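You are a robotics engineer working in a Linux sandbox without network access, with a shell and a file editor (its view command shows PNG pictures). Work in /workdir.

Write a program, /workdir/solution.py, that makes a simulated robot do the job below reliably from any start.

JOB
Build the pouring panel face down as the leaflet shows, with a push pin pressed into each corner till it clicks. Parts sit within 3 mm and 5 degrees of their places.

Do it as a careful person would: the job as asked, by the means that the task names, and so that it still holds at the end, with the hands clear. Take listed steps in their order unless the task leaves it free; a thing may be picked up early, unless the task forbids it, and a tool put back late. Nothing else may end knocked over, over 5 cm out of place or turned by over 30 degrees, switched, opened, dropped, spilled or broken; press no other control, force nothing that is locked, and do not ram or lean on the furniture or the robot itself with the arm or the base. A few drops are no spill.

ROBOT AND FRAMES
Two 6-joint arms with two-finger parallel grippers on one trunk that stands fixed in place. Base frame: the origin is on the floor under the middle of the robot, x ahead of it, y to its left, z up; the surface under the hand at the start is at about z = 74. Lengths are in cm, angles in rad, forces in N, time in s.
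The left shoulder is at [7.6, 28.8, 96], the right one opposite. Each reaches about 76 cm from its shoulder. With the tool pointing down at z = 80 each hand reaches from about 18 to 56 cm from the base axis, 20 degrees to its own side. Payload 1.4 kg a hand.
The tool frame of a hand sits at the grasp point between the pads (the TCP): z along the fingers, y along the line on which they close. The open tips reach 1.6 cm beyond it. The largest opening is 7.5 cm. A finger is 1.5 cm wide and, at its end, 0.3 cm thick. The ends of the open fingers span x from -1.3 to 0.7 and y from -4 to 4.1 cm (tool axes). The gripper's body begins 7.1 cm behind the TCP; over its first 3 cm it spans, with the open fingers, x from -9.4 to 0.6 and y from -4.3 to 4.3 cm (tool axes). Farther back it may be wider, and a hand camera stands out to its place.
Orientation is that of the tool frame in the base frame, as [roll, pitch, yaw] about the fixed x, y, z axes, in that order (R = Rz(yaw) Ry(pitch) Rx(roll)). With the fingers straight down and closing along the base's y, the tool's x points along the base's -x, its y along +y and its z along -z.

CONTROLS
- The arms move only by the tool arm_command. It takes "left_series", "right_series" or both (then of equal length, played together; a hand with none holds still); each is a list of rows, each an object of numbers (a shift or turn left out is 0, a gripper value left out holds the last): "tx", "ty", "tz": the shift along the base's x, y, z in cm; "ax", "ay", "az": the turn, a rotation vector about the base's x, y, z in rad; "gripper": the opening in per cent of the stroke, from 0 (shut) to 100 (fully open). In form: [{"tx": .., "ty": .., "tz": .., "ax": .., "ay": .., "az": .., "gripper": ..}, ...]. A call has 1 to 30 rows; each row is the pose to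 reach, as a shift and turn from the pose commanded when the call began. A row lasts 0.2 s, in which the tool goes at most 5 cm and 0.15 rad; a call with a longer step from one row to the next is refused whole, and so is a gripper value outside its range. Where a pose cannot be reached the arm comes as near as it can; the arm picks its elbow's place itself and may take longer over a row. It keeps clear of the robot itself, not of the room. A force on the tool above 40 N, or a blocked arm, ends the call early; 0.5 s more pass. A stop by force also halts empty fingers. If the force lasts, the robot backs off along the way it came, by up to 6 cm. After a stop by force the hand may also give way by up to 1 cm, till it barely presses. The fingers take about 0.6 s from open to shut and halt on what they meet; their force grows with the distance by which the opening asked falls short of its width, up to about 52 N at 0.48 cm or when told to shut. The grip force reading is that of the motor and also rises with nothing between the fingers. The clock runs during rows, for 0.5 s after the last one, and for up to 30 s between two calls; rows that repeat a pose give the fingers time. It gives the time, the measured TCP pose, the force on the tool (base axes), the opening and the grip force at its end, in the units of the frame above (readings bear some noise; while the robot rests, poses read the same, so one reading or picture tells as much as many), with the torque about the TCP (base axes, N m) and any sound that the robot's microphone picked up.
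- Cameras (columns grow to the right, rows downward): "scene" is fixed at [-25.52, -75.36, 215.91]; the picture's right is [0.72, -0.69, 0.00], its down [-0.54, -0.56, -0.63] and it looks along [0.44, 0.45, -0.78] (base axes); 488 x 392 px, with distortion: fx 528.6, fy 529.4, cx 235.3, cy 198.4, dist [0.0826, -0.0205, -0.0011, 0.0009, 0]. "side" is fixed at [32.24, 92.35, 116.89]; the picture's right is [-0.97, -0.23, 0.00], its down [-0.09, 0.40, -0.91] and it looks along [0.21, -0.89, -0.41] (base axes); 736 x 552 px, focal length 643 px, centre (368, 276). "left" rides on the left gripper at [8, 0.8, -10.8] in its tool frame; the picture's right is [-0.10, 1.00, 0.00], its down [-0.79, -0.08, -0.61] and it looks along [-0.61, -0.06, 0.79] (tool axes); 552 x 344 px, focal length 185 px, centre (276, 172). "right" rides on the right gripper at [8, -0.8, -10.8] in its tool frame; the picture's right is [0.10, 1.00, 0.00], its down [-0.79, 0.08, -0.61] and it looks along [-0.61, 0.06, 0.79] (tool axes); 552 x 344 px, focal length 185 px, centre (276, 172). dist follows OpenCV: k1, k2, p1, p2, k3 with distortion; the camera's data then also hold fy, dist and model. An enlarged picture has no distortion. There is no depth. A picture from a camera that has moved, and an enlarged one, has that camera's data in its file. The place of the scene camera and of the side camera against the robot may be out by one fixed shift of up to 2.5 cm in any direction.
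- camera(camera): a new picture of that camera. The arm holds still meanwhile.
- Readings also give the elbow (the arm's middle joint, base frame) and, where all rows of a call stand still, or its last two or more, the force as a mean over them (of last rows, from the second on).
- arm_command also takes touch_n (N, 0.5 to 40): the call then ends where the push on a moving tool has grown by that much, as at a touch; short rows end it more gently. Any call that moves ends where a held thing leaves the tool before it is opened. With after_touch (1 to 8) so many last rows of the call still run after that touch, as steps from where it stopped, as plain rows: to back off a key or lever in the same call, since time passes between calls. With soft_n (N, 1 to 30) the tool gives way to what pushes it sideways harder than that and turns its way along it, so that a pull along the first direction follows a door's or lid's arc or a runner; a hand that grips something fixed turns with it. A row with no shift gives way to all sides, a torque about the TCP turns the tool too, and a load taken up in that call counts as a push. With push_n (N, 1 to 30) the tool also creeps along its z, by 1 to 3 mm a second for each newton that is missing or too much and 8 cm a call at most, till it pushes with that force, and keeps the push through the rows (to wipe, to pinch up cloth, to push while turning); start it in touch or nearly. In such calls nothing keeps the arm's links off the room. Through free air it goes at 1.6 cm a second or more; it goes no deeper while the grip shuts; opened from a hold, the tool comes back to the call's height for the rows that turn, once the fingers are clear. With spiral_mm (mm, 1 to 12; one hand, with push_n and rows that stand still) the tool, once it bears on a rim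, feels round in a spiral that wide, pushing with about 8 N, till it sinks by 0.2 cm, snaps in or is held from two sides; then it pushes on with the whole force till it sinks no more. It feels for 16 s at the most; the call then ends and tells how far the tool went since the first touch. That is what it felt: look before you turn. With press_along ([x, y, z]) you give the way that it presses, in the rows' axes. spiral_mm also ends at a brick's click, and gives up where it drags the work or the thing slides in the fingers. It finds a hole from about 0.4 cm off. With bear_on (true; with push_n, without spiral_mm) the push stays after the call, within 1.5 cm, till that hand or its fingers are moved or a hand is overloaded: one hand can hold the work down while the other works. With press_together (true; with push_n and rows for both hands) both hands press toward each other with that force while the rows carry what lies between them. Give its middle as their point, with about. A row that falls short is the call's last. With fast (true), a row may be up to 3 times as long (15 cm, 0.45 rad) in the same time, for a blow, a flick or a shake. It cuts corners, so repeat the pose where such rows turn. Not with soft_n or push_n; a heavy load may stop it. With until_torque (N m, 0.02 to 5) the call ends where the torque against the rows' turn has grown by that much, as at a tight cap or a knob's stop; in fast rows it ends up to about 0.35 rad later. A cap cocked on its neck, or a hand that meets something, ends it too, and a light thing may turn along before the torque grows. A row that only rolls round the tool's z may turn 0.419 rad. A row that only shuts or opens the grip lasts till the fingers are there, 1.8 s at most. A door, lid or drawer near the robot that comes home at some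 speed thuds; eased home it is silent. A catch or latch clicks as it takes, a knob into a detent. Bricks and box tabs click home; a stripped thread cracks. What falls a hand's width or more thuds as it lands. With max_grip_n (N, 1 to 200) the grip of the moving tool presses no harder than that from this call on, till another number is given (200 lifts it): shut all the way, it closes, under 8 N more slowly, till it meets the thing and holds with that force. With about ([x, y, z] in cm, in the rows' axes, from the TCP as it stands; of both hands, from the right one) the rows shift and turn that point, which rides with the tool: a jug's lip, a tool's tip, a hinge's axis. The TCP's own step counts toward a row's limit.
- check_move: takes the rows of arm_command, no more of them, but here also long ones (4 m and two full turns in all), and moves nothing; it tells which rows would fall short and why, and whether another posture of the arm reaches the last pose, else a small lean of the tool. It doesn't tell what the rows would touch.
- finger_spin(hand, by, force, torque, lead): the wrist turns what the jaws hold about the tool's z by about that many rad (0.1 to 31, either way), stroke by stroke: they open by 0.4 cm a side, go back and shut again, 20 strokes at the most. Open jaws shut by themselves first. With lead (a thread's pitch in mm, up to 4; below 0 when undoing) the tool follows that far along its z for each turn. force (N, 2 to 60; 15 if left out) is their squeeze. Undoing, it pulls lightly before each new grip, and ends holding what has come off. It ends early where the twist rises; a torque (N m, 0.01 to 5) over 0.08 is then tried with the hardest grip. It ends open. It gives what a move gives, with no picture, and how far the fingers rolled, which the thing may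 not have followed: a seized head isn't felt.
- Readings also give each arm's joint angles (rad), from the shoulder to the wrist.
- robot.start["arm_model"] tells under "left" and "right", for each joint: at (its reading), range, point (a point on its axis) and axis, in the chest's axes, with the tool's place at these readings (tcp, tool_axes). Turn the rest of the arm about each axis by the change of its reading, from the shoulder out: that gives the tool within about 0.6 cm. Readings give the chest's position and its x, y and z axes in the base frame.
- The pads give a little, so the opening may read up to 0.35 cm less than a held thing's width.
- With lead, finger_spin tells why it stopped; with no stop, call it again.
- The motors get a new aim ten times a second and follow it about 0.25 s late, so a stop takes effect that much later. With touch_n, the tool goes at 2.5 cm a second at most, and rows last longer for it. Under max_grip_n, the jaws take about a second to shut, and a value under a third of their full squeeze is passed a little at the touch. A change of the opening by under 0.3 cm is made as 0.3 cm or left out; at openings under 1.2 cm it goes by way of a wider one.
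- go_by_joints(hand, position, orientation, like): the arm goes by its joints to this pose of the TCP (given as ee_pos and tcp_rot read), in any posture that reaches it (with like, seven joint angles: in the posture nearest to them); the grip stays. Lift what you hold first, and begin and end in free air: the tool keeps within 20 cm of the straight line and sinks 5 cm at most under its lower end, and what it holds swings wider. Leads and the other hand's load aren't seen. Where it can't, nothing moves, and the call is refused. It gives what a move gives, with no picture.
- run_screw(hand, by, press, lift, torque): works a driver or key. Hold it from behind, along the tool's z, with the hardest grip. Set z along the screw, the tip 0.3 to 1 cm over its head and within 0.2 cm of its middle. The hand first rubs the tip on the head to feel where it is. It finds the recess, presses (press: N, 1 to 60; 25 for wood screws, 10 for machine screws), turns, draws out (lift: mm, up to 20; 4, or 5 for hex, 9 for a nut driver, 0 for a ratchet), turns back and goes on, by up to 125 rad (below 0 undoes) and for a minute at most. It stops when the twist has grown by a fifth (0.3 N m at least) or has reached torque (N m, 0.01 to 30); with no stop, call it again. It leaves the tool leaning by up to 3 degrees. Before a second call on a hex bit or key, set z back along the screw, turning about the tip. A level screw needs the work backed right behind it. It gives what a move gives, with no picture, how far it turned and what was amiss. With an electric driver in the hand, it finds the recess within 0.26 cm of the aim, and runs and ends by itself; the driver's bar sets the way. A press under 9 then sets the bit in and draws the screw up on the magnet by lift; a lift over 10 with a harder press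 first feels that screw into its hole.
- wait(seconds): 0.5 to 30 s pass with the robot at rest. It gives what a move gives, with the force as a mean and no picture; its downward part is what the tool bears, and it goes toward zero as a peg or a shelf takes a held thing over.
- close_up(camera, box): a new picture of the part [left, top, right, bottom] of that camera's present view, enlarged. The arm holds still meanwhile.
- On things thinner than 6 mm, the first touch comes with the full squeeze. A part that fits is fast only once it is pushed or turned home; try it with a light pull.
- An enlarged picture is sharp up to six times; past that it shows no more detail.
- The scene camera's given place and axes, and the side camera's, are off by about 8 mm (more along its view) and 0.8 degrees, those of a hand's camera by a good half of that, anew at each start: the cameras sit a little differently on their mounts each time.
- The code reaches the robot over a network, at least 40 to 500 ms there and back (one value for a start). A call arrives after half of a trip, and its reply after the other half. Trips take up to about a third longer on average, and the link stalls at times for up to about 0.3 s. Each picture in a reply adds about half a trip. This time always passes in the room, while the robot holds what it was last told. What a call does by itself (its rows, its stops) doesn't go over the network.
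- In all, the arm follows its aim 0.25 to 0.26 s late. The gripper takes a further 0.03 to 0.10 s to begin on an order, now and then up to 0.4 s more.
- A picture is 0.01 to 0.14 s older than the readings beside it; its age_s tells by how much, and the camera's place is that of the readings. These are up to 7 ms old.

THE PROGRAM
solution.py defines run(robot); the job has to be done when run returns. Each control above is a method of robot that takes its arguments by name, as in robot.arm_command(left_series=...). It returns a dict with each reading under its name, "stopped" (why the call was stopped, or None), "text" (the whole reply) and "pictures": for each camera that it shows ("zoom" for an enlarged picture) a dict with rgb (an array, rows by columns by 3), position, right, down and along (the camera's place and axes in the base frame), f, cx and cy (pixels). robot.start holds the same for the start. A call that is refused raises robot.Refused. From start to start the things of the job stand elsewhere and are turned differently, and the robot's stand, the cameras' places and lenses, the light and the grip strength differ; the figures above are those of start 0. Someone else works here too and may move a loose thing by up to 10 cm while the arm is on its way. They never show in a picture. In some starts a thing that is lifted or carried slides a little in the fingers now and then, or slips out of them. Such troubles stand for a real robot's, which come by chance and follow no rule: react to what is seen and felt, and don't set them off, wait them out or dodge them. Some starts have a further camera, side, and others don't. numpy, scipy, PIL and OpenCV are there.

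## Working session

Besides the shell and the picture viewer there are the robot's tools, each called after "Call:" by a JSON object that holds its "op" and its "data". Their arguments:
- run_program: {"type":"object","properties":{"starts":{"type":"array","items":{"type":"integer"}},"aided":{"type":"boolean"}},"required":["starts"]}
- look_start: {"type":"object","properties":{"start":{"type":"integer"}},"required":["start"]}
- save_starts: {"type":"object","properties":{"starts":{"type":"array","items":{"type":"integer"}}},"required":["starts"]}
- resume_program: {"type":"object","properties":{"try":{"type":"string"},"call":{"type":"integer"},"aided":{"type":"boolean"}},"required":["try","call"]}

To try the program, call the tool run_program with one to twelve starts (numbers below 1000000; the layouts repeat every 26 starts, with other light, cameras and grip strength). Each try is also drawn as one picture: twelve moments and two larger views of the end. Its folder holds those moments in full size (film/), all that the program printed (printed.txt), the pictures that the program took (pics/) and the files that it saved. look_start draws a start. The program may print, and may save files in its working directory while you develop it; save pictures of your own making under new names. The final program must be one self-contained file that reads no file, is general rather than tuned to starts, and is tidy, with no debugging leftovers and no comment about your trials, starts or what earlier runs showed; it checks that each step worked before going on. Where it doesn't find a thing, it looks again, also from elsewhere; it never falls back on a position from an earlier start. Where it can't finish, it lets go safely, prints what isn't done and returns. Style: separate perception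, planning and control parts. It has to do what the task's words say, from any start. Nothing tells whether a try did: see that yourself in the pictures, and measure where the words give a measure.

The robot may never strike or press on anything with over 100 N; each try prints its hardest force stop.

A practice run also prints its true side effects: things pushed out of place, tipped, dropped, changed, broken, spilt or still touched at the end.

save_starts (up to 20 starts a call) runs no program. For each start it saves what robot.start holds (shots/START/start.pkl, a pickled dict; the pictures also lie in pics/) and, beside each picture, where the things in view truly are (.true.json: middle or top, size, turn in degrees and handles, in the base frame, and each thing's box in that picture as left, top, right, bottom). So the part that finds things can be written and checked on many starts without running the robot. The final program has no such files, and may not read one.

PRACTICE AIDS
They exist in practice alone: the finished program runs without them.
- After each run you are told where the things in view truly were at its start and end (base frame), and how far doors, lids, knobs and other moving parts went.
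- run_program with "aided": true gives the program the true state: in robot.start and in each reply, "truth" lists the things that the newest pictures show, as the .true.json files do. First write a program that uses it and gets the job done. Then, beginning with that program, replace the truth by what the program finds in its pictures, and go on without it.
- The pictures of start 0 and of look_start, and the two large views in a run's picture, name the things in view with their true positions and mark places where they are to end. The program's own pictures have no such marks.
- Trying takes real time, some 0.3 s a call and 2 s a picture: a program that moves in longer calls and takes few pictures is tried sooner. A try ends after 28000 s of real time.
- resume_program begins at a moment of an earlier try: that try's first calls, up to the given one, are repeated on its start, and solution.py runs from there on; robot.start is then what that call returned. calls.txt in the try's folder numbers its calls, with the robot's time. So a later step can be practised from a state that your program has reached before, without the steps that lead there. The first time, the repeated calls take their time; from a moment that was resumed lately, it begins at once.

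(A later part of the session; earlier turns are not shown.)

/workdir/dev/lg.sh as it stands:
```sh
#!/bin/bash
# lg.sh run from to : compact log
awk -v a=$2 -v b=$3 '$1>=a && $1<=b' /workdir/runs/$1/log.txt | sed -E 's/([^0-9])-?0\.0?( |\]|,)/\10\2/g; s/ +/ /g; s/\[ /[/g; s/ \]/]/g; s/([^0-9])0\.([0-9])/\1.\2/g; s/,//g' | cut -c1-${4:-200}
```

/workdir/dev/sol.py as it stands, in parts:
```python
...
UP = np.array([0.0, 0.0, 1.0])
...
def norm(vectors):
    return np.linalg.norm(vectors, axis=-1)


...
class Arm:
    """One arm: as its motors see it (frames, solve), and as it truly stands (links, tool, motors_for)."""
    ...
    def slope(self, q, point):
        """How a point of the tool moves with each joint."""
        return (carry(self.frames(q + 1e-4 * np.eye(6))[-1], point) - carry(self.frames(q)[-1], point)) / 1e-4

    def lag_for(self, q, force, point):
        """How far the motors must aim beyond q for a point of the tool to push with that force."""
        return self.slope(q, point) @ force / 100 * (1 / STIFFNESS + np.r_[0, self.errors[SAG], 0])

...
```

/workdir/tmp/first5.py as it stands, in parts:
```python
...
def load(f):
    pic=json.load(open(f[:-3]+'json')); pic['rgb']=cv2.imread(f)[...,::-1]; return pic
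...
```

Call:
{"op": "run_program", "data": {"starts": [300,296,297,298]}}

```text
start 300: the program ran to its end; ended at 2316 s after 1746 calls; force stops 0; side effects: none; picture: runs/079_start300/film.png
truly, at the start (base frame, cm): long bar middle [50.1, 27.7, 75.0], turned -1.0 degrees; short bar middle [44.7, -13.5, 75.0], turned -2.0 degrees; long bar middle [50.7, 34.5, 75.0], turned 7.0 degrees; short bar middle [42.6, -18.8, 75.0], turned -5.0 degrees; corner block middle [33.8, 44.5, 74.9], turned -125.0 degrees; corner block middle [48.2, 48.3, 74.9], turned -136.0 degrees; corner block middle [41.3, -29.2, 74.9], turned -93.0 degrees; corner block middle [77.2, -13.9, 74.9], turned 55.0 degrees; blue push pin middle [73.2, -26.2, 75.2], turned -5.0 degrees; blue push pin middle [54.3, -41.6, 75.2], turned -110.0 degrees; blue push pin middle [52.1, -25.9, 75.2], turned -36.0 degrees; blue push pin middle [65.2, -10.5, 75.2], turned -131.0 degrees; birch panel middle [47.0, 7.0, 75.9], turned -90.0 degrees
truly, at the end (base frame, cm): long bar middle [35.9, 6.1, 75.9], turned -90.0 degrees; short bar middle [45.0, 17.5, 75.9], turned 0.0 degrees; long bar middle [53.8, 5.8, 75.9], turned -91.0 degrees; short bar middle [44.8, -5.6, 75.9], turned 0.0 degrees; corner block middle [37.4, -3.9, 76.4], turned 179.0 degrees; corner block middle [37.6, 15.9, 76.4], turned 91.0 degrees; corner block middle [52.1, -4.0, 76.4], turned -90.0 degrees; corner block middle [52.3, 15.9, 76.4], turned 0.0 degrees; blue push pin middle [53.7, -5.6, 78.4], turned -33.0 degrees; blue push pin middle [35.9, -5.4, 78.4], turned -89.0 degrees; blue push pin middle [36.0, 17.5, 78.4], turned -61.0 degrees; blue push pin middle [53.9, 17.4, 78.4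], turned -100.0 degrees
LEFT {} real 1466 troubles ['679:a corner block is not where it w', '842:the right arm was stopped: stopp', '848:the panel is not where it was', '862:a corner block is not to be seen', '867:a corner block does not sit righ', '940:a corner block is not where it w', '1001:a push pin is not where it was', '1397:the push pin does not go on its ', '1571:a corner block is not to be seen', '1574:a corner block does not sit righ', '1589:a corner block is not where it w']

start 296: the program ran to its end; ended at 2197 s after 1451 calls; force stops 0; side effects: none; picture: runs/079_start296/film.png
truly, at the start (base frame, cm): long bar middle [47.8, 32.3, 75.0], turned 2.0 degrees; short bar middle [44.4, -5.8, 75.0], turned 8.0 degrees; long bar middle [46.7, 37.1, 75.0], turned 2.0 degrees; short bar middle [71.3, -18.9, 75.0], turned 122.0 degrees; corner block middle [41.4, 44.5, 74.9], turned 34.0 degrees; corner block middle [53.4, 44.0, 74.9], turned 33.0 degrees; corner block middle [35.2, -23.1, 74.9], turned 142.0 degrees; corner block middle [56.3, -37.2, 74.9], turned -102.0 degrees; blue push pin middle [58.5, -10.2, 75.4], turned 119.0 degrees; blue push pin middle [63.9, 14.4, 75.2], turned 152.0 degrees; blue push pin middle [51.3, -12.5, 75.2], turned -45.0 degrees; blue push pin middle [61.9, 5.0, 75.2], turned 55.0 degrees; birch panel middle [47.0, 12.0, 75.9], turned -90.0 degrees
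truly, at the end (base frame, cm): long bar middle [50.7, 15.0, 75.9], turned -92.0 degrees; short bar middle [41.4, 3.8, 75.9], turned -2.0 degrees; long bar middle [32.8, 15.7, 75.9], turned -92.0 degrees; short bar middle [42.1, 26.8, 75.9], turned -2.0 degrees; corner block middle [49.4, 24.9, 76.4], turned -2.0 degrees; corner block middle [48.8, 5.1, 76.4], turned -92.0 degrees; corner block middle [34.2, 5.7, 76.4], turned 176.0 degrees; corner block middle [34.7, 25.5, 76.4], turned 89.0 degrees; blue push pin middle [33.1, 27.1, 78.4], turned -106.0 degrees; blue push pin middle [50.3, 3.5, 78.4], turned -176.0 degrees; blue push pin middle [32.4, 4.1, 78.4], turned -105.0 degrees; blue push pin middle [51.0, 26.5, 78.5], turned 107.0 degrees
LEFT {} real 1312 troubles ['789:the right arm was stopped: stopp', '924:the right arm was stopped: stopp', '929:the right arm was stopped: stopp', '934:the panel is not where it was', '1119:a corner block is not to be seen', '1124:a corner block does not sit righ', '1139:a corner block is not where it w', '1372:a corner block is not to be seen', '1376:the panel is not where it was']

start 297: the program ran to its end; ended at 1402 s after 1009 calls; force stops 0; side effects: none; picture: runs/079_start297/film.png
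truly, at the start (base frame, cm): long bar middle [43.5, 31.9, 75.0], turned -2.0 degrees; short bar middle [34.1, -9.2, 75.0], turned 170.0 degrees; long bar middle [32.8, 39.1, 75.0], turned -11.0 degrees; short bar middle [26.1, -24.4, 75.0], turned -128.0 degrees; corner block middle [30.1, 51.0, 74.9], turned -61.0 degrees; corner block middle [46.8, 48.0, 74.9], turned 64.0 degrees; corner block middle [65.2, -19.9, 74.9], turned -164.0 degrees; corner block middle [43.5, -21.9, 74.9], turned 77.0 degrees; blue push pin middle [54.2, 12.1, 75.2], turned 175.0 degrees; blue push pin middle [45.8, -35.8, 75.2], turned -154.0 degrees; blue push pin middle [59.4, -10.0, 75.2], turned -79.0 degrees; blue push pin middle [55.4, -27.5, 75.2], turned -121.0 degrees; birch panel middle [37.0, 12.0, 75.9], turned -90.0 degrees
truly, at the end (base frame, cm): long bar middle [45.4, 11.3, 75.9], turned -90.0 degrees; short bar middle [36.5, 22.9, 75.9], turned 180.0 degrees; long bar middle [27.5, 11.5, 75.9], turned -90.0 degrees; short bar middle [36.3, -0.1, 75.9], turned 180.0 degrees; corner block middle [43.8, 1.4, 76.4], turned -90.0 degrees; corner block middle [43.9, 21.3, 76.4], turned -1.0 degrees; corner block middle [29.2, 21.4, 76.4], turned 90.0 degrees; corner block middle [29.0, 1.5, 76.4], turned 180.0 degrees; blue push pin middle [27.4, -0.1, 78.4], turned 82.0 degrees; blue push pin middle [45.5, 22.8, 78.5], turned -135.0 degrees; blue push pin middle [27.6, 23.0, 78.4], turned -125.0 degrees; blue push pin middle [45.3, -0.2, 78.4], turned 178.0 degrees
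LEFT {} real 823 troubles []

start 298: the program ran to its end; ended at 1947 s after 1173 calls; force stops 0; side effects: none; picture: runs/079_start298/film.png
truly, at the start (base frame, cm): long bar middle [59.2, 52.2, 75.0], turned 3.0 degrees; short bar middle [42.0, -2.3, 75.0], turned 19.0 degrees; long bar middle [45.6, 43.5, 75.0], turned -4.0 degrees; short bar middle [56.1, -33.9, 75.0], turned -150.0 degrees; corner block middle [47.1, 36.3, 74.9], turned 170.0 degrees; corner block middle [45.6, 66.3, 74.9], turned -144.0 degrees; corner block middle [50.8, -11.6, 74.9], turned 170.0 degrees; corner block middle [49.0, -21.7, 74.9], turned 134.0 degrees; blue push pin middle [68.0, 2.3, 75.2], turned -166.0 degrees; blue push pin middle [65.6, -8.0, 75.2], turned 1.0 degrees; blue push pin middle [31.9, -18.0, 75.2], turned -165.0 degrees; blue push pin middle [77.6, -16.7, 75.2], turned -40.0 degrees; birch panel middle [47.0, 17.0, 75.9], turned -90.0 degrees
truly, at the end (base frame, cm): long bar middle [37.9, 16.6, 75.9], turned -89.0 degrees; short bar middle [46.6, 28.3, 75.9], turned 1.0 degrees; long bar middle [55.8, 16.8, 75.9], turned -89.0 degrees; short bar middle [47.0, 5.2, 75.9], turned -179.0 degrees; corner block middle [54.1, 26.8, 76.4], turned 1.0 degrees; corner block middle [39.4, 26.6, 76.4], turned 91.0 degrees; corner block middle [39.6, 6.7, 76.4], turned -179.0 degrees; corner block middle [54.3, 6.9, 76.4], turned -89.0 degrees; blue push pin middle [55.6, 28.4, 78.4], turned -128.0 degrees; blue push pin middle [38.1, 5.1, 78.4], turned -141.0 degrees; blue push pin middle [37.7, 28.1, 78.4], turned -142.0 degrees; blue push pin middle [56.0, 5.4, 78.4], turned -143.0 degrees
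LEFT {} real 1104 troubles ['576:a corner block is not where it w']
```

```bash
cd /workdir && for s in 300 296 297 298; do echo == $s; grep -E "FORCED|refind|sticks|TROUBLE|  ! " runs/079_start$s/log.txt | grep -v "click" | sed -E 's/ +/ /g' | cut -c1-150; done
```

```text
== 300
 77 FORCED lost at 1
 80 refind 0.92 219 moved [-0.02 0.06 0. 0. -0. 0. ]
 81 refind 0.92 218 moved [-0.02 0.06 -0. 0. -0. 0. ]
 82 refind 0.37 70 moved [ 0.07 9.71 0. 0. 0. -0. ]
 372 FORCED lost at 3
 375 refind 0.85 359 moved [ 0.06 0.07 -0.07 -0. -0. -0. ]
 376 refind 0.84 358 moved [ 0.06 0.06 -0.08 -0. -0. -0. ]
 377 refind 0.36 5 moved [39.5 -3.17 -0.05 -0. -0. 1.54]
 570 FORCED lost at 5
 573 refind 0.88 412 moved [ 0.05 -0.03 0.02 0. 0. 0.01]
 574 refind 0.88 421 moved [ 0.04 -0.04 0.02 0. 0. 0.01]
 575 refind 0.32 21 moved [39.6 -1.46 0. -0. 0.01 1.65]
 679 TROUBLE a corner block is not where it was
 787 FORCED lost at 9
 790 refind 0.76 430 moved [0.15 0.43 0.23 0.01 0. 0.01]
 791 refind 0.77 435 moved [0.16 0.44 0.21 0.01 0. 0.01]
 792 refind 0.11 64 moved [-23.34 23.6 0.12 0.01 0.01 0.13]
 842 ! None | stopped in row 8 (right hand): the arm was blocked; the commanded pose is now the measured one
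 842 TROUBLE the right arm was stopped: stopped in row 8 (right hand): the arm was blocked; the commanded pose is now the measured one
 848 TROUBLE the panel is not where it was
 852 refind 0.04 28 moved [-0.44 1.83 -0.29 0. 0. -0.14]
 853 refind 0.51 366 moved [ -8.74 -17.43 -0.4 0.01 0.01 -0.65]
 856 refind 0.06 38 moved [ 0.43 0.14 -0.34 -0. 0. 0.16]
 857 refind 0.70 419 moved [ -8.78 -17.49 -0.36 0.01 0.01 -0.65]
 858 refind 0.58 322 moved [ -5.2 -17.05 -0.36 0.01 -0. 0.92]
 862 TROUBLE a corner block is not to be seen on its seat
 867 TROUBLE a corner block does not sit right
 940 TROUBLE a corner block is not where it was
1001 TROUBLE a push pin is not where it was
1072 FORCED no (was False) hard 0
1078 sticks? from 0.62 risen 0.30 seen -0.02 panel [-0.03 -0.07 0.25]
1111 ! snap | None
1167 FORCED no (was False) hard 1
1173 sticks? from 0.57 risen 0.18 seen 0.02 panel [-0.11 -0. 0.13]
1181 FORCED lost at 11
1184 refind 0.57 480 moved [ 0.13 0.03 0.03 -0. 0.01 0. ]
1185 refind 0.56 479 moved [ 0.12 0.03 0.04 -0. 0.01 0. ]
1186 refind 0.09 49 moved [-20.05 -17.77 -0.51 0.01 -0. 0.04]
1214 ! snap | None
1291 sticks? from 0.98 risen 1.02 seen 0.92 panel [0.02 0.08 0.07]
1315 sticks? from 0.93 risen 1.04 seen 0.96 panel [-0.08 0.08 0.06]
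1344 sticks? from 0.78 risen 0.71 seen 0.65 panel [-0.01 0.01 0.05]
1373 sticks? from 0.94 risen 0.83 seen 0.70 panel [-0.02 0.03 0.12]
1396 sticks? from 0.90 risen 0.90 seen 0.75 panel [-0.06 0.07 0.13]
1397 TROUBLE the push pin does not go on its dowel
1473 FORCED no (was True) hard 0
1479 sticks? from 0.62 risen 0.22 seen -0.01 panel [ 0.11 -0.2 0.23]
1515 ! snap | None
1571 TROUBLE a corner block is not to be seen on its seat
1574 TROUBLE a corner block does not sit right
1589 TROUBLE a corner block is not where it was
1698 FORCED no (was True) hard 1
1704 sticks? from 0.62 risen 0.77 seen 0.00 panel [-0.03 -0.09 0.4 ]
1740 ! snap | None
== 296
 106 FORCED lost at 1
 110 refind 0.91 206 moved [-0.03 0.06 0.16 -0. -0. 0. ]
 111 refind 0.91 207 moved [-0.01 0.05 0.14 0. 0. 0. ]
 112 refind 0.35 64 moved [-0.03 -5.41 0.1 0. -0. 0. ]
 325 FORCED lost at 3
 328 refind 0.82 355 moved [ 0.03 0.11 -0.03 -0. -0.01 0. ]
 329 refind 0.83 376 moved [ 0.04 0.1 -0.03 0. -0.01 0. ]
 330 refind 0.00 0 moved [39.92 -1.87 0.01 0. -0. 1.5 ]
 528 FORCED lost at 5
 531 refind 0.76 425 moved [ 0.06 0.16 -0.06 0. 0. 0. ]
 532 refind 0.79 447 moved [ 0.07 0.16 -0.07 0. 0. 0.01]
 533 refind 0.45 43 moved [39.41 -2.7 0.08 0.01 0.01 -1.57]
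 738 FORCED lost at 9
 741 refind 0.79 480 moved [ 0.27 -0.13 0.11 0. 0. -0. ]
 742 refind 0.79 496 moved [ 0.26 -0.13 0.1 0. 0. -0. ]
 743 refind 0.34 204 moved [ 3. -2.91 -0.65 -0. 0. -1.57]
 789 ! None | stopped in row 8 (right hand): the arm was blocked; the commanded pose is now the measured one
 789 TROUBLE the right arm was stopped: stopped in row 8 (right hand): the arm was blocked; the commanded pose is now the measured one
 811 FORCED no (was True) hard 0
 817 sticks? from 0.92 risen 1.04 seen 0.87 panel [-0.2 -0. 0.17]
 880 ! snap | None
 924 ! None | stopped in row 8 (right hand): the arm was blocked; the commanded pose is now the measured one
 924 TROUBLE the right arm was stopped: stopped in row 8 (right hand): the arm was blocked; the commanded pose is now the measured one
 929 ! None | stopped in row 3 (right hand): the arm was blocked; the commanded pose is now the measured one
 929 TROUBLE the right arm was stopped: stopped in row 3 (right hand): the arm was blocked; the commanded pose is now the measured one
 934 TROUBLE the panel is not where it was
 935 ! thud | None
 938 refind 0.03 14 moved [ 3.23 0.05 0.25 0. 0. -0.02]
 939 refind 0.69 386 moved [-9.92 -8.25 0.26 0.01 -0.01 0.32]
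 967 FORCED no (was True) hard 0
 973 sticks? from 0.68 risen 0.38 seen -0.05 panel [-0.09 0.06 0.21]
 981 FORCED lost at 11
 985 refind 0.63 561 moved [-0.08 0.07 -0.05 -0.01 0. 0. ]
 986 refind 0.65 575 moved [-0.08 0.08 -0.05 -0.01 0. 0. ]
1029 ! snap | None
1119 TROUBLE a corner block is not to be seen on its seat
1124 TROUBLE a corner block does not sit right
1139 TROUBLE a corner block is not where it was
1241 FORCED no (was True) hard 1
1244 sticks? from 0.89 risen 0.91 seen 0.75 panel [0.16 0.02 0.23]
1293 ! snap | None
1368 FORCED no (was True) hard 0
1372 TROUBLE a corner block is not to be seen on its seat
1376 TROUBLE the panel is not where it was
1379 refind 0.70 567 moved [-2.3 2.33 0.41 -0. 0.04 -0. ]
1380 refind 0.70 554 moved [-2.31 2.34 0.41 -0. 0.04 -0. ]
1404 FORCED no (was True) hard 1
1409 sticks? from 0.57 risen 0.75 seen -0.00 panel [-0.13 -0.15 0.38]
1445 ! snap | None
== 297
 76 FORCED lost at 1
 79 refind 0.79 285 moved [-0. -0.02 0.06 0. -0. 0. ]
 80 refind 0.79 281 moved [-0.01 -0.03 0.07 0. -0. 0. ]
 81 refind 0.32 102 moved [ 0.08 8.86 0.02 -0. -0. -0. ]
 171 FORCED lost at 3
 174 refind 0.76 394 moved [-0.04 -0.07 -0.02 -0. -0.01 -0. ]
 175 refind 0.74 387 moved [-0.04 -0.07 -0.03 -0. -0.01 -0. ]
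 176 refind 0.04 7 moved [ 37.61 -11.06 -0.04 -0. -0. 1.35]
 293 FORCED lost at 5
 296 refind 0.79 534 moved [ 0.09 -0.03 -0.11 0.01 -0. -0. ]
 297 refind 0.78 524 moved [ 0.1 -0.03 -0.11 0.01 -0. -0. ]
 510 FORCED lost at 9
 513 refind 0.81 581 moved [-0.18 0.11 0.07 0. 0. 0. ]
 514 refind 0.80 572 moved [-0.18 0.12 0.06 0. -0. 0. ]
 515 refind 0.34 194 moved [ 2.43 2.68 -0.11 0.01 0. -1.57]
 555 FORCED no (was True) hard 1
 561 sticks? from 0.81 risen 0.20 seen -0.10 panel [-0.43 -0.34 0.23]
 601 ! snap | None
 673 FORCED no (was True) hard 0
 676 sticks? from 0.99 risen 0.76 seen 0.62 panel [-0.03 -0.04 0.12]
 699 FORCED lost at 11
 702 refind 0.79 652 moved [ 0. 0.17 0.09 0. -0. -0. ]
 703 refind 0.79 660 moved [-0.01 0.16 0.1 0. -0. -0. ]
 740 ! snap | None
 814 FORCED no (was True) hard 1
 818 sticks? from 0.92 risen 0.91 seen 0.69 panel [ 0.02 -0.09 0.22]
 868 ! snap | None
 936 FORCED no (was True) hard 0
 941 sticks? from 0.85 risen 1.04 seen 0.97 panel [-0.16 0.29 0.09]
1003 ! snap | None
== 298
 96 FORCED lost at 1
 99 refind 0.92 237 moved [ 0. 0.08 0.15 0. -0. -0. ]
 100 refind 0.92 242 moved [ 0. 0.07 0.15 0. -0. -0. ]
 101 refind 0.25 57 moved [-24.48 -44.07 -0.05 -0. -0. 0.01]
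 277 FORCED lost at 3
 280 refind 0.88 293 moved [-0.02 0.15 -0.1 -0. -0. -0. ]
 281 refind 0.87 292 moved [-0.03 0.14 -0.1 0. -0. -0. ]
 458 FORCED lost at 5
 461 refind 0.75 436 moved [ 0.03 0.02 0.12 -0. -0. -0. ]
 462 refind 0.74 440 moved [ 0.02 0.01 0.12 -0. -0. -0. ]
 576 TROUBLE a corner block is not where it was
 687 FORCED lost at 9
 690 refind 0.69 484 moved [-0.2 0.19 0.15 0.01 -0.01 0.01]
 691 refind 0.69 482 moved [-0.19 0.18 0.16 0.01 -0.01 0.01]
 692 refind 0.10 62 moved [-24.04 -39.4 0.07 -0. -0. 0.01]
 735 FORCED no (was True) hard 1
 740 sticks? from 0.95 risen 0.79 seen 0.63 panel [-0.05 -0.09 0.16]
 792 ! snap | None
 842 FORCED no (was True) hard 0
 848 sticks? from 0.98 risen 0.75 seen 0.62 panel [0. 0.06 0.14]
 893 FORCED lost at 11
 896 refind 0.67 491 moved [ 0.1 0.12 0.21 0.01 -0. 0. ]
 897 refind 0.67 497 moved [ 0.09 0.1 0.19 0.01 -0. 0. ]
 927 ! snap | None
 970 FORCED no (was True) hard 1
 976 sticks? from 0.64 risen 0.13 seen -0.05 panel [-0.21 -0.33 0.2 ]
1018 ! snap | None
1097 FORCED no (was True) hard 0
1101 sticks? from 0.96 risen 0.99 seen 0.87 panel [-0.01 0.1 0.15]
1167 ! snap | None
```

```bash
cd /workdir && dev/lg.sh 079_start300 780 860 230; echo; dev/lg.sh 079_start296 738 812 230; echo; dev/lg.sh 079_start296 885 945 230
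```

```text
 781 down [[-.11 0 .45]] [.4 5.8 6.5]
 782 load .89/.90 all .89 gap 5.47 slip [.01 -.02 .03 .01 0 0] panel [-.09 -.08 -.09]
 782 seen [[-.01 .07 .51]]
 787 inspect .87 all .80 off [[.05 -.04 0]] tilt [0 -0]
 787 FORCED lost at 9
 790 refind .76 430 moved [.15 .43 .23 .01 0 .01]
 791 refind .77 435 moved [.16 .44 .21 .01 0 .01]
 792 refind .11 64 moved [-23.34 23.6 .12 .01 .01 .13]
 792 pick push pin right cost .1 from [38. -17. 75.] to [57. 18. 77.] relay False q [.77 1.24 .9 -.03 1.61 .04]
 797 confirm 1.00 moved [0 .05 .01 0 -.01 0]
 799 confirm 1.03 moved [.01 -.02 -.06 0 0 0]
 808 grip 1.82 of 2.0 miss [.11 .16 .11] z [.47 -.31 -.83] y [-.55 -.83 0]
 810 load .80/.80/.80 all .80 gap 1.82 slip [.08 -.09 .1 .01 -.03 -.03] 
 810 mount push pin right cost .1 from [38. -17. 80.] to [57. 18. 77.] relay False q [.77 1.25 .84 .05 1.61 .07]
 813 load .64/.64 all .78 gap 1.82 slip [-.06 .01 .1 0 0 0] panel [-.18 -.2 -.06]
 813 seen [[.25 .64 6.57]]
 817 load .55/.64 all .85 gap 1.82 slip [-.05 .01 .09 0 0 0] panel [.14 .06 -.05]
 817 seen [[-.3 .02 1.99]]
 831 entry [[-.03 -.04 1.29]] joint 1 way [-.2 -.2 -1.] aside [0 -0 0]
 836 plunged [[-.06 -.06 1.09]]
 838 down [[-.05 0 .98]]
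 839 load .58/.62 all .80 gap 1.82 slip [-.09 .03 .16 0 -.02 0] panel [-.01 .01 .01]
 839 seen [[.06 .05 .98]]
 842 ! None | stopped in row 8 (right hand): the arm was blocked; the commanded pose is now the measured one
 842 TROUBLE the right arm was stopped: stopped in row 8 (right hand): the arm was blocked; the commanded pose is now the measured one
 844 mount push pin right cost .1 from [56. 17. 80.] to [57. -5. 77.] relay False q [.58 .8 1.72 -.25 2.03 .37]
 848 load .51/.54 all .16 gap 1.82 slip [-.12 .03 .22 -.01 -.04 .01] panel [.22 -.02 .31]
 848 TROUBLE the panel is not where it was
 852 refind .04 28 moved [-.44 1.83 -.29 0 0 -.14]
 853 refind .51 366 moved [-8.74 -17.43 -.4 .01 .01 -.65]
 856 refind .06 38 moved [.43 .14 -.34 0 0 .16]
 857 refind .70 419 moved [-8.78 -17.49 -.36 .01 .01 -.65]
 858 refind .58 322 moved [-5.2 -17.05 -.36 .01 0 .92]
 858 mount push pin right cost -.4 from [34. 12. 94.] to [54. -7. 77.] relay False q [.21 .99 1.21 .72 .58 -1.24]

 738 inspect .86 all .78 off [[-.01 -.01 0]] tilt [0 0.]
 738 FORCED lost at 9
 741 refind .79 480 moved [.27 -.13 .11 0 0 0]
 742 refind .79 496 moved [.26 -.13 .1 0 0 0]
 743 refind .34 204 moved [3. -2.91 -.65 0 0 -1.57]
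 743 pick push pin right cost .1 from [34. -10. 75.] to [53. 23. 77.] relay False q [.85 1.25 .86 -.07 1.56 .04]
 745 confirm 1.02 moved [.05 .14 .02 0 0 0]
 747 confirm 1.07 moved [.04 -.03 -.02 0 0 0]
 756 grip 1.83 of 2.0 miss [.07 -.01 .05] z [-.4 .38 -.83] y [.69 .72 0]
 758 load .88/.88/.88 all .88 gap 1.83 slip [-.02 -.05 -.01 .01 -.01 -.01] 
 758 mount push pin right cost .1 from [34. -10. 80.] to [53. 23. 77.] relay False q [.85 1.26 .84 -.05 1.54 .05]
 761 load .75/.76 all .85 gap 1.83 slip [-.02 0 .06 -.01 .01 .01] panel [.1 -.12 .04]
 761 seen [[.17 .06 6.27]]
 765 load .63/.66 all .84 gap 1.83 slip [-.01 .01 .03 -.01 .01 .01] panel [-.07 .08 -.03]
 765 seen [[.14 -.24 1.82]]
 776 entry [[-.05 .03 1.38]] joint 1 way [-.16 -.19 -1.] aside [0 -0 0]
 781 plunged [[.02 .04 1.22]]
 783 down [[.03 .05 .97]]
 784 load .60/.60 all .76 gap 1.83 slip [0 .01 .01 -.01 .01 .01] panel [.05 -.07 -.02]
 784 seen [[.04 .02 1.02]]
 785 down [[0 .04 .92]]
 786 load .62/.63 all .77 gap 1.83 slip [-.01 .01 .02 -.01 .01 .01] panel [-.01 -.01 -.03]
 786 seen [[.06 .04 .94]]
 789 ! None | stopped in row 8 (right hand): the arm was blocked; the commanded pose is now the measured one
 789 TROUBLE the right arm was stopped: stopped in row 8 (right hand): the arm was blocked; the commanded pose is now the measured one
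 791 mount push pin right cost .1 from [52. 23. 82.] to [52. 0 77.] relay False q [.7 .76 1.86 -.5 2.01 .31]
 794 load .84/.86 all .81 gap 1.83 slip [-.06 .01 .1 0 -.01 0] panel [-.04 .12 .11]
 794 seen [[-.07 .09 4.64]]
 798 load .84/.83 all .85 gap 1.83 slip [-.03 .02 .06 0 0 0] panel [-.15 -.14 -.05]
 798 seen [[.04 .17 2.19]]
 800 entry [[-.03 .02 1.49]] joint 1 way [-.25 -.21 -1.] aside [0 -0 0]
 805 plunged [[.05 -.01 .93]]
 806 down [[.08 -.03 .88]]
 807 load .85/.86 all .89 gap 1.83 slip [-.03 .02 .06 0 -.01 .01] panel [.18 .06 -.06]
 807 seen [[.09 .06 .93]]
 811 set [[.05 .12 .92]]
 811 FORCED no (was True) hard 0

 885 inspect .85 all .88 off [[-.01 .01 .03]] tilt [.01 -.01]
 885 pick push pin right cost 1.4 from [44. -8. 75.] to [53. 23. 77.] relay False q [.94 1.29 .85 -.14 1.96 .24]
 887 confirm .99 moved [.01 .08 -.07 -.02 0 0]
 889 confirm .99 moved [-.02 0 .02 .01 0 0]
 901 grip 1.87 of 2.0 miss [-.1 0 -.01] z [-.05 .48 -.88] y [.99 .11 0]
 903 load .84/.84/.81 all .84 gap 1.87 slip [.05 .11 -.02 -.02 .01 .04] 
 903 mount push pin right cost 1.2 from [43. -8. 80.] to [53. 23. 77.] relay False q [.95 1.3 .83 -.14 1.99 .19]
 906 load .65/.64 all .77 gap 1.87 slip [.01 .01 -.03 0 .01 -.01] panel [.04 -.12 -.01]
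 906 seen [[-.07 .41 6.53]]
 910 load .70/.71 all .82 gap 1.87 slip [.02 0 -.03 0 .01 0] panel [-.11 -.03 .05]
 910 seen [[-.04 .03 1.81]]
 913 entry [[.01 -.09 1.35]] joint 1 way [-.15 -.2 -1.] aside [0 -0 0]
 918 plunged [[.05 .01 .95]]
 920 down [[.25 -.16 .86]]
 921 load .65/.66 all .79 gap 1.87 slip [0 0 -.02 0 .01 0] panel [.15 -.08 -.09]
 921 seen [[.02 0 .97]]
 924 ! None | stopped in row 8 (right hand): the arm was blocked; the commanded pose is now the measured one
 924 TROUBLE the right arm was stopped: stopped in row 8 (right hand): the arm was blocked; the commanded pose is now the measured one
 926 mount push pin right cost 1.5 from [52. 22. 80.] to [53. 23. 77.] relay False q [.77 1.26 .93 -.22 1.19 -.17]
 929 ! None | stopped in row 3 (right hand): the arm was blocked; the commanded pose is now the measured one
 929 TROUBLE the right arm was stopped: stopped in row 3 (right hand): the arm was blocked; the commanded pose is now the measured one
 930 mount push pin right cost 1.9 from [52. 22. 82.] to [35. 23. 77.] relay False q [.86 1.13 1.09 .16 .53 -.79]
 934 load .72/.72 all .24 gap 1.83 slip [0 -.02 -.01 0 .01 -.01] panel [.31 -.22 -.18]
 934 TROUBLE the panel is not where it was
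 935 ! thud | None
 938 refind .03 14 moved [3.23 .05 .25 0 0 -.02]
 939 refind .69 386 moved [-9.92 -8.25 .26 .01 -.01 .32]
 939 mount push pin right cost .5 from [39. 2. 95.] to [39. 17. 77.] relay False q [1.2 1.05 1.21 .25 2.63 .91]
 943 load .84/.86 all .81 gap 1.83 slip [-.03 -.03 .04 .01 .01 -.01] panel [-.15 -.13 .04]
 943 seen [[.42 .22 5.44]]
```

```bash
cd /workdir && cat src/g_control.py; sed -n 835,850p runs/079_start300/calls.txt | cut -c1-250
```

```text
# ================================================================== control

class Hand:
    """Moves one arm and its fingers, and takes pictures with its camera."""

    ROW_KEYS = ('tx', 'ty', 'tz', 'ax', 'ay', 'az')
    TIPS = np.array([(0.1, -1, FINGER_TIP), (0.1, 1, FINGER_TIP)])
    TOUCH = 3.2         # an upward force that the joints' friction does not account for
    LAG_LIMIT = 11.3    # with its aim farther off than this, the arm counts as blocked

    def __init__(self, robot, name):
        self.robot, self.name = robot, name
        self.arm = Arm(name, robot.start)
        self.q = self.aim = self.goal = self.arm.solve(read_pose(robot.start, name))
        self.play = 0.0
        self.gain = 1.0
        self.load = self.gripped = None     # the part in the fingers, and its pose there when it last moved
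        self.grasp = None                   # how that part was meant to be taken
        self.heard = ''
        self.stopped = False
        self.note(robot.start)
        picture = robot.start['pictures'][name]
        self.lens = dict(picture, rgb=np.zeros_like(picture['rgb']))

    def listen(self, reply):
        self.heard += str(reply.get('heard') or '')
        return reply

    def note(self, reply):
        q = self.arm.solve(read_pose(reply, self.name), least_bend=0.0)
        self.play = float(np.clip(self.play + (q[0] - self.q[0]) / self.arm.errors[PLAY], -1, 1))
        self.q, self.reply = q, self.listen(reply)
        self.gap = reply[self.name + '_finger_gap']
        self.pose = self.arm.tool(q, self.play)

    def send(self, aims, gap=None, **options):
        """Plays one row for each set of joint angles."""
        for begin in range(0, len(aims), 30):
            chunk = np.array(aims[begin:begin + 30])
            steps = step_between(self.arm.frames(self.aim)[-1], self.arm.frames(chunk)[-1])
            rows = [dict(zip(self.ROW_KEYS, map(float, step))) for step in steps]
            if gap is not None:
                rows[0]['gripper'] = float(np.clip(100 * gap / FULL_GAP, 0, 100))
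            self.note(self.robot.arm_command(**{self.name + '_series': rows}, **options))
            self.aim = chunk[-1]
            if self.reply['stopped'] or 'out of reach' in self.reply['text']:
                self.aim, self.goal, self.stopped = self.q, self.q, True
                raise Trouble(f'the {self.name} arm was stopped: {self.reply["stopped"] or "out of reach"}')

    def follow(self, path, pace=1.0, rest=2, keep_trim=False, **options):
        """Runs along joint angles, easing in and out. The trim is what the aim needs beyond the goal."""
        trim = (self.aim - self.goal) * keep_trim
        corners = np.vstack([self.aim, np.array(path) + trim])
        fine = np.vstack([np.linspace(a, b, 12, endpoint=False) for a, b in zip(corners, corners[1:])] + [corners[-1]])
        poses = self.arm.frames(fine)[-1]
        steps = step_between(poses[:-1], poses[1:])
        turns = np.maximum(norm(steps[:, 3:]), np.abs(np.diff(fine, axis=0)).max(1))
        effort = np.maximum(norm(steps[:, :3]) / 4, turns / 0.12)
        done = np.r_[0, np.cumsum(effort / pace + 1e-9)]
        count = int(done[-1]) + 1 + 2 * (done[-1] > 1.5)
        speed = np.minimum(np.minimum(np.arange(count), np.arange(count)[::-1]) + 1, 3)
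        times = np.r_[np.cumsum(speed) / speed.sum(), np.ones(rest)] * done[-1]
        self.goal = np.array(path[-1])
        self.send(np.array([np.interp(times, done, joint) for joint in fine.T]).T, **options)

    def travel(self, path, **options):
        """Follows a path through free air, and makes sure that it has got there."""
        for _ in range(3):
            self.follow(path, **options)
            if np.abs(self.q - self.goal).max() < 0.035:
                return
            self.aim, path = self.q, path[-1:]
        raise Trouble(f'the {self.name} arm does not get where it should')

    def slide(self, pose, pace=0.4, keep_trim=True, **options):
        """Takes the tool straight to a pose."""
        start = self.arm.tool(self.goal)
        step = step_between(start, pose)
        count = int(max(norm(step[:3]), norm(step[3:]) * 10)) + 1
        poses = np.array([nudged(start, step * (k + 1) / count) for k in range(count)])
        self.follow(self.arm.bounded(self.arm.motors_for(poses)), pace, keep_trim=keep_trim, **options)

    def miss(self, pose, points):
        """Where points of the tool frame are, less where they would be at pose."""
        return carry(self.pose, points) - carry(pose, points)

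    def edge_to(self, pose):
        """A short move that also makes up for some of what the joints' friction has held back."""
        error = self.goal - self.q
        error[0] += self.play * self.arm.errors[PLAY]
        old, self.goal = self.goal, self.arm.bounded(self.arm.motors_for(pose))
        self.send([self.aim + self.goal - old + np.clip(0.6 * error, -0.015, 0.015)] * 2)

    def settle(self, pose, points=TIPS, within=0.08, tries=12, way=-UP, depth=0.2):
        """Edges toward a pose till the points are that near their places, across the way down and in depth."""
        for _ in range(tries):
            miss = self.miss(pose, points)
            if norm(miss + miss[:, 2:] * way).max() < within and np.abs(miss[:, 2]).max() < depth:
                break
            self.edge_to(pose)

    def plunge(self, turn, pose, points):
        """Lowers points to their height at pose by one joint, while friction keeps the other joints still."""
        depth = self.miss(pose, points)[:, 2].mean()
        self.goal = self.goal + depth * turn
        for _ in range(int(depth / 0.3) + 4):
            self.send([self.aim + 0.3 * turn])
            if self.miss(pose, points)[:, 2].mean() < 0.05:
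                break

    def creep(self, pose, points=TIPS):
        """Goes down to a pose in short steps, till something holds the points up; tells how much too high they end."""
        start = self.arm.tool(self.goal)
        way = step_between(start, pose)
        count, done = int(norm(way[:3]) / 0.33) + 1, 1
        for _ in range(count + 6):
            goal = nudged(start, way * done / count)
            self.edge_to(goal)
            behind = self.miss(goal, points)[:, 2].max() > 0.5
            done += not behind
            if done > count or (behind and self.reply[self.name + '_force'][2] > self.TOUCH):
                break
        return self.miss(pose, points)[:, 2].max()

    def push_down(self, pose, point, most):
        """Presses a point of the tool down with a growing force, till it snaps; tells whether it did.

        Far from the shoulder the arm gives way too much for a plumb push, so there it also pushes a little outward.
        """
        q = self.arm.motors_for(pose)
        outward = unit((pose[:3, 3] - self.arm.root) * (1, 1, 0))
        self.heard = ''
        for force in np.linspace(0, most, int(most / 4) + 1)[1:]:
            lags = (self.arm.lag_for(q, force * (slant * outward - UP), point) for slant in np.linspace(0, 0.35, 15))
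            lag = next((lag for lag in lags if norm(lag @ self.arm.slope(q, point)) < self.LAG_LIMIT), None)
            if lag is None:
                break
            self.follow([q + lag], pace=0.3, rest=3)
            DEBUG('log', f'   push {force:.0f} {self.miss(pose, point).round(2)} {self.reply[self.name + "_force"]}')
            if 'snap' in self.heard or self.miss(pose, point)[2] < -1.8:
                break
        self.follow([q], pace=0.4)
        return 'snap' in self.heard

    def relax(self, force=0.0):
        """Stops pressing on whatever is touched, but for that force downward."""
        self.follow([self.q + self.arm.lag_for(self.q, -force * UP, np.zeros(3))], pace=0.3)

    def withdraw(self, by=HOVER):
        """Goes straight up with a load or shut fingers, and along the pads with open ones."""
        self.goal = self.q
        self.slide((raised if self.load or self.gap < 1 else backed)(self.pose, by), pace=0.5, keep_trim=False)

    def resync(self):
        """After a stop the robot's aim is not known exactly, so it is set anew, in free air."""
        pose = self.arm.frames(self.q)[-1]
        self.aim = self.goal = self.q
        self.note(self.robot.go_by_joints(
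            hand=self.name, position=pose[:3, 3].tolist(), like=np.insert(self.q, 2, 0).tolist(),
            orientation=Rotation.from_matrix(pose[:3, :3]).as_euler('xyz').tolist()))
        self.stopped = False

    def grip(self, gap):
        self.send([self.aim] * 4, gap=gap)

    def hold(self, part, grasp):
        self.load, self.grasp = part, grasp
        part.ride_on(self)
        self.gripped = part.local

    def plan_to_lay_down(self):
        """Notes that the part is not to be mounted as it is held."""
        self.grasp = self.grasp._replace(final=False)

    def release(self, gap):
        part, self.load = self.load, None
        part.ride_on(None)
        self.grip(gap)

    def camera(self):
        mount = self.arm.mount()
        return Camera(self.pose @ mount, [(hand_shape(round(self.gap + 0.1, 1), self.arm.side), inverse(mount))])

    def in_view(self, camera):
        return camera.bodies() + [self.load] * (self.load is not None)

    def look(self, points=None, camera=None, margin=1.0):
        """A picture; with points, enlarged to the part of the view that holds them and a margin."""
        camera = camera or self.camera()
        if points is None:
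            return View(self.listen(self.robot.camera(camera=self.name))['pictures'][self.name], camera, self.gain)
        whole = View(self.lens, camera)
        pixels, depth = whole.project(np.atleast_2d(points))
        pixels = np.clip(pixels, 0, whole.size)
        low, high = pixels.min(0), pixels.max(0)
        share = np.clip(((high - low + 2 * margin * whole.focal / max(depth.min(), 8)) / whole.size).max(), 1 / 6, 1)
        corner = np.clip((low + high - share * whole.size) / 2, 0, (1 - share) * whole.size)
        box = [int(v) for v in (*corner, *(corner + share * whole.size))]
        return View(self.listen(self.robot.close_up(camera=self.name, box=box))['pictures']['zoom'], camera, self.gain)
835 1117.3 s arm_command
836 1118.0 s arm_command
837 1119.0 s arm_command
838 1120.0 s arm_command
839 1120.1 s close_up
840 1122.6 s arm_command
841 1124.6 s arm_command
842 1127.3 s arm_command
843 1129.3 s arm_command
844 1130.1 s go_by_joints
845 1133.7 s arm_command
846 1134.9 s arm_command
847 1135.0 s close_up
848 1135.1 s close_up
849 1141.9 s arm_command
850 1143.0 s arm_command
```

```bash
cd /workdir && dev/lg.sh 079_start300 1060 1080 170 | grep -v " load "; echo; dev/lg.sh 079_start300 1270 1400 170 | grep -E "down|seen|set|sticks|mount|plunged"| head -40; echo; dev/lg.sh 079_start300 1500 1592 170 | grep -v push\ [0-9]; echo;  dev/lg.sh 079_start296 1360 1384 170; grep -n "NEEDLE *=\|NEEDLE,.*=" src/*.py; grep -n "def lag_for" -A12 src/e_kinematics.py
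```

```text
1060 entry [[-.07 .03 1.64]] joint 1 way [-.29 -.25 -1.] aside [0 -0 0]
1066 plunged [[-.02 -.03 1.19]]
1067 down [[.12 -.04 .95]]
1068 seen [[.17 -.07 .99]]
1072 set [[.24 -.12 .62]]
1072 FORCED no (was False) hard 0
1078 seen [[.19 -.07 .6]]
1078 sticks? from .62 risen .30 seen -.02 panel [-.03 -.07 .25]

1271 seen [[.44 .45 6.15]]
1275 seen [[.17 -.26 1.68]]
1283 plunged [[.08 .22 1.16]]
1284 down [[.17 .44 .92]]
1285 seen [[-.05 .5 .98]]
1291 seen [[-.08 .52 1.9]]
1291 sticks? from .98 risen 1.02 seen .92 panel [.02 .08 .07]
1296 seen [[.06 -.26 1.63]]
1307 plunged [[.08 -.16 .94]]
1308 down [[.2 -.21 .88]]
1309 seen [[.26 0 .93]]
1315 seen [[.53 -.03 1.9]]
1315 sticks? from .93 risen 1.04 seen .96 panel [-.08 .08 .06]
1321 seen [[-.01 -.33 1.63]]
1336 plunged [[-.14 -.3 .8]]
1337 down [[-.1 -.27 .71]]
1338 seen [[-.15 -.28 .78]]
1344 seen [[-.18 -.38 1.43]]
1344 sticks? from .78 risen .71 seen .65 panel [-.01 .01 .05]
1350 seen [[.06 -.22 1.7]]
1364 plunged [[.11 -.18 1.01]]
1366 down [[.28 -.1 .79]]
1367 seen [[.31 0 .94]]
1373 seen [[.28 -.2 1.64]]
1373 sticks? from .94 risen .83 seen .70 panel [-.02 .03 .12]
1379 seen [[-.33 -.15 1.77]]
1389 plunged [[-.23 -.07 1.05]]
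1390 down [[-.16 .11 .77]]
1391 seen [[-.32 .14 .9]]
1396 seen [[-.25 .05 1.64]]
1396 sticks? from .90 risen .90 seen .75 panel [-.06 .07 .13]

1503 grip 1.79 [.02 -.05 .84]
1511 grip 1.79 [-.17 .09 .48]
1515 ! snap | None
1520 inspect .82 all .68 off [[.03 -.02 .1]] tilt [0 .01]
1520 pick push pin right cost 4.6 from [55. -42. 75.] to [45. -12. 75.] relay True q [.37 .77 1.66 .64 1.31 -1.11]
1523 confirm .97 moved [.04 .06 -.04 0 0 .01]
1525 confirm .98 moved [0 .02 -.02 0 0 0]
1538 grip 1.82 of 2.0 miss [.06 -.04 -.06] z [.23 -.01 -.97] y [.05 1. 0]
1540 load .84/.84/.84 all .84 gap 1.82 slip [-.1 -.01 .07 0 -.01 0] 
1540 lay push pin right cost 4.6 from [55. -42. 79.] to [45. -12. 75.] relay True q [.37 .77 1.65 .64 1.32 -1.11]
1542 load .63/.63 all .63 gap 1.82 slip [-.01 -.01 0 0 0 0] 
1551 confirm .97 moved [.01 .12 -.04 -.02 0 -.01]
1551 pick push pin right cost 1.9 from [45. -13. 75.] to [37. -6. 77.] relay False q [1.01 .65 1.9 .61 2.6 1.53]
1554 confirm .95 moved [.08 -.16 -.06 0 0 0]
1556 confirm .95 moved [-.02 .02 -.02 -.01 0 0]
1566 grip 1.82 of 2.0 miss [.04 .01 0] z [.05 .55 -.83] y [1. -.1 0]
1568 load .80/.80/.82 all .80 gap 1.82 slip [0 .01 .1 0 -.03 0] 
1568 mount push pin right cost 1.9 from [45. -13. 80.] to [37. -6. 77.] relay False q [1. .64 1.9 .6 2.57 1.51]
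1571 load .57/.59 all .57 gap 1.82 slip [-.06 .01 .09 0 -.01 0] panel [-.1 .22 .02]
1571 TROUBLE a corner block is not to be seen on its seat
1574 inspect .39 all .60 off [[-.18 -.03 0]] tilt [0 -0]
1574 inspect .51 all .62 off [[-.21 -.14 .69]] tilt [-.3 -.01]
1574 TROUBLE a corner block does not sit right
1575 lay push pin right cost 4.6 from [42. -8. 85.] to [45. -12. 75.] relay True q [.03 .85 1.88 .37 .89 1.7]
1577 load .83/.83 all .83 gap 1.82 slip [-.01 .02 .01 -.01 0 .01] 
1586 confirm .92 moved [.41 -.08 -.08 -.02 0 -.02]
1586 pick corner block left cost 1.8 from [38. -4. 78.] to [38. -4. 75.] relay False q [.83 .97 1.17 .97 1.48 -.66]
1589 confirm .26 moved [-.44 .13 .34 -.07 -.08 1.63]
1589 TROUBLE a corner block is not where it was

1362 plunged [[.02 -.23 .9]]
1363 down [[.08 -.24 .81]]
1364 load .59/.58 all .63 gap 1.83 slip [-.09 -.01 .14 0 -.03 -.01] panel [.02 -.26 -.02]
1364 seen [[.03 -.08 .86]]
1368 set [[0 .01 .68]]
1368 FORCED no (was True) hard 0
1372 load .52/.61 all .50 gap 1.83 slip [-.09 -.01 .14 0 -.02 0] panel [-.11 .4 .22]
1372 TROUBLE a corner block is not to be seen on its seat
1376 inspect .02 all .13 off [[.01 .02 0]] tilt [0 0]
1376 inspect .13 all .14 off [[.34 -.08 .68]] tilt [-.02 -.01]
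1376 TROUBLE the panel is not where it was
1379 refind .70 567 moved [-2.3 2.33 .41 0 .04 0]
1380 refind .70 554 moved [-2.31 2.34 .41 0 .04 0]
1383 inspect .84 all .75 off [[0 .03 0]] tilt [0 -0]
1383 mount push pin left cost 1.9 from [39. 21. 83.] to [33. 27. 77.] relay False q [.57 .33 2.42 .47 2.55 1.62]
src/b_shapes.py:130:NEEDLE = 1.2
111:    def lag_for(self, q, force, point):
112-        """How far the motors must aim beyond q for a point of the tool to push with that force."""
113-        return self.slope(q, point) @ force / 100 * (1 / STIFFNESS + np.r_[0, self.errors[SAG], 0])
114-
115-    def steepest(self, pose, points):
116-        """The turn of one joint alone that takes the points 1 cm lower most steeply, and the way that they go."""
117-        slopes = np.array([self.slope(self.motors_for(pose), point) for point in points])
118-        mean = slopes.mean(0)
119-        joint = np.argmax(np.abs(mean[:, 2]) / (norm(mean) + norm(np.ptp(slopes, axis=0)) + 3))
120-        return -np.eye(6)[joint] / mean[joint, 2], -mean[joint] / mean[joint, 2]
121-
122-
123-class Calibration:
```

```bash
cd /workdir && grep -n "SETTING_FORCES\|LAG_LIMIT\|lag_for" src/*.py && sed -n 100,112p src/f_plan.py && cat > tmp/lag.py <<'EOF'
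import sys; sys.path.insert(0,'dev')
from sol import *
import pickle
st=pickle.load(open('runs/079_start300/start.pkl','rb'))
arm=Arm('right',st)
for q in ([.77,1.25,.84,.05,1.61,.07],[.85,1.26,.84,-.05,1.54,.05],[.95,1.3,.83,-.14,1.99,.19],[.77,1.45,.5,.05,1.61,.07],[.7,.76,1.86,-.5,2.01,.31]):
    q=np.array(q)
    print([round(norm(arm.lag_for(q,-f*UP,np.zeros(3))@arm.slope(q,np.zeros(3))),1) for f in (2.5,5,8)])
EOF
python3 tmp/lag.py
```

```text
src/e_kinematics.py:111:    def lag_for(self, q, force, point):
src/f_plan.py:106:SETTING_FORCES = (2.5, 5.0, 0.0)
src/f_plan.py:414:                lag = hand.arm.lag_for(q, -PRESS_FORCE * UP, PRESS_POINT)
src/g_control.py:11:    LAG_LIMIT = 11.3    # with its aim farther off than this, the arm counts as blocked
src/g_control.py:136:            lags = (self.arm.lag_for(q, force * (slant * outward - UP), point) for slant in np.linspace(0, 0.35, 15))
src/g_control.py:137:            lag = next((lag for lag in lags if norm(lag @ self.arm.slope(q, point)) < self.LAG_LIMIT), None)
src/g_control.py:149:        self.follow([self.q + self.arm.lag_for(self.q, -force * UP, np.zeros(3))], pace=0.3)
src/i_skills.py:184:        for force in SETTING_FORCES:
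RELAY_COST = 2.5
EASY = 3.5      # the most that taking a part should cost
FAR = 57.0      # from an arm; a part beyond this is near the end of its reach
RUN_UP = 1.4    # from a rake to the part, as a stroke begins
HANDY_X = 42.0
PRESS_POINT = np.array([-0.1, 0, 0.42])
SETTING_FORCES = (2.5, 5.0, 0.0)
PRESS_FORCE = 26.0


# A tool pose in a part's frame, the part's width there, and the opening to come with. A final grasp will do for
# mounting the part, an exact one allows no leeway, and one with a tilt is for setting the part down at that tilt.
Grasp = collections.namedtuple('Grasp', 'pose width opening cost final exact tilt', defaults=(True, False, None))
[np.float64(3.4), np.float64(6.7), np.float64(10.8)]
[np.float64(3.6), np.float64(7.1), np.float64(11.4)]
[np.float64(3.5), np.float64(7.0), np.float64(11.2)]
[np.float64(3.8), np.float64(7.6), np.float64(12.1)]
[np.float64(2.6), np.float64(5.3), np.float64(8.4)]
```

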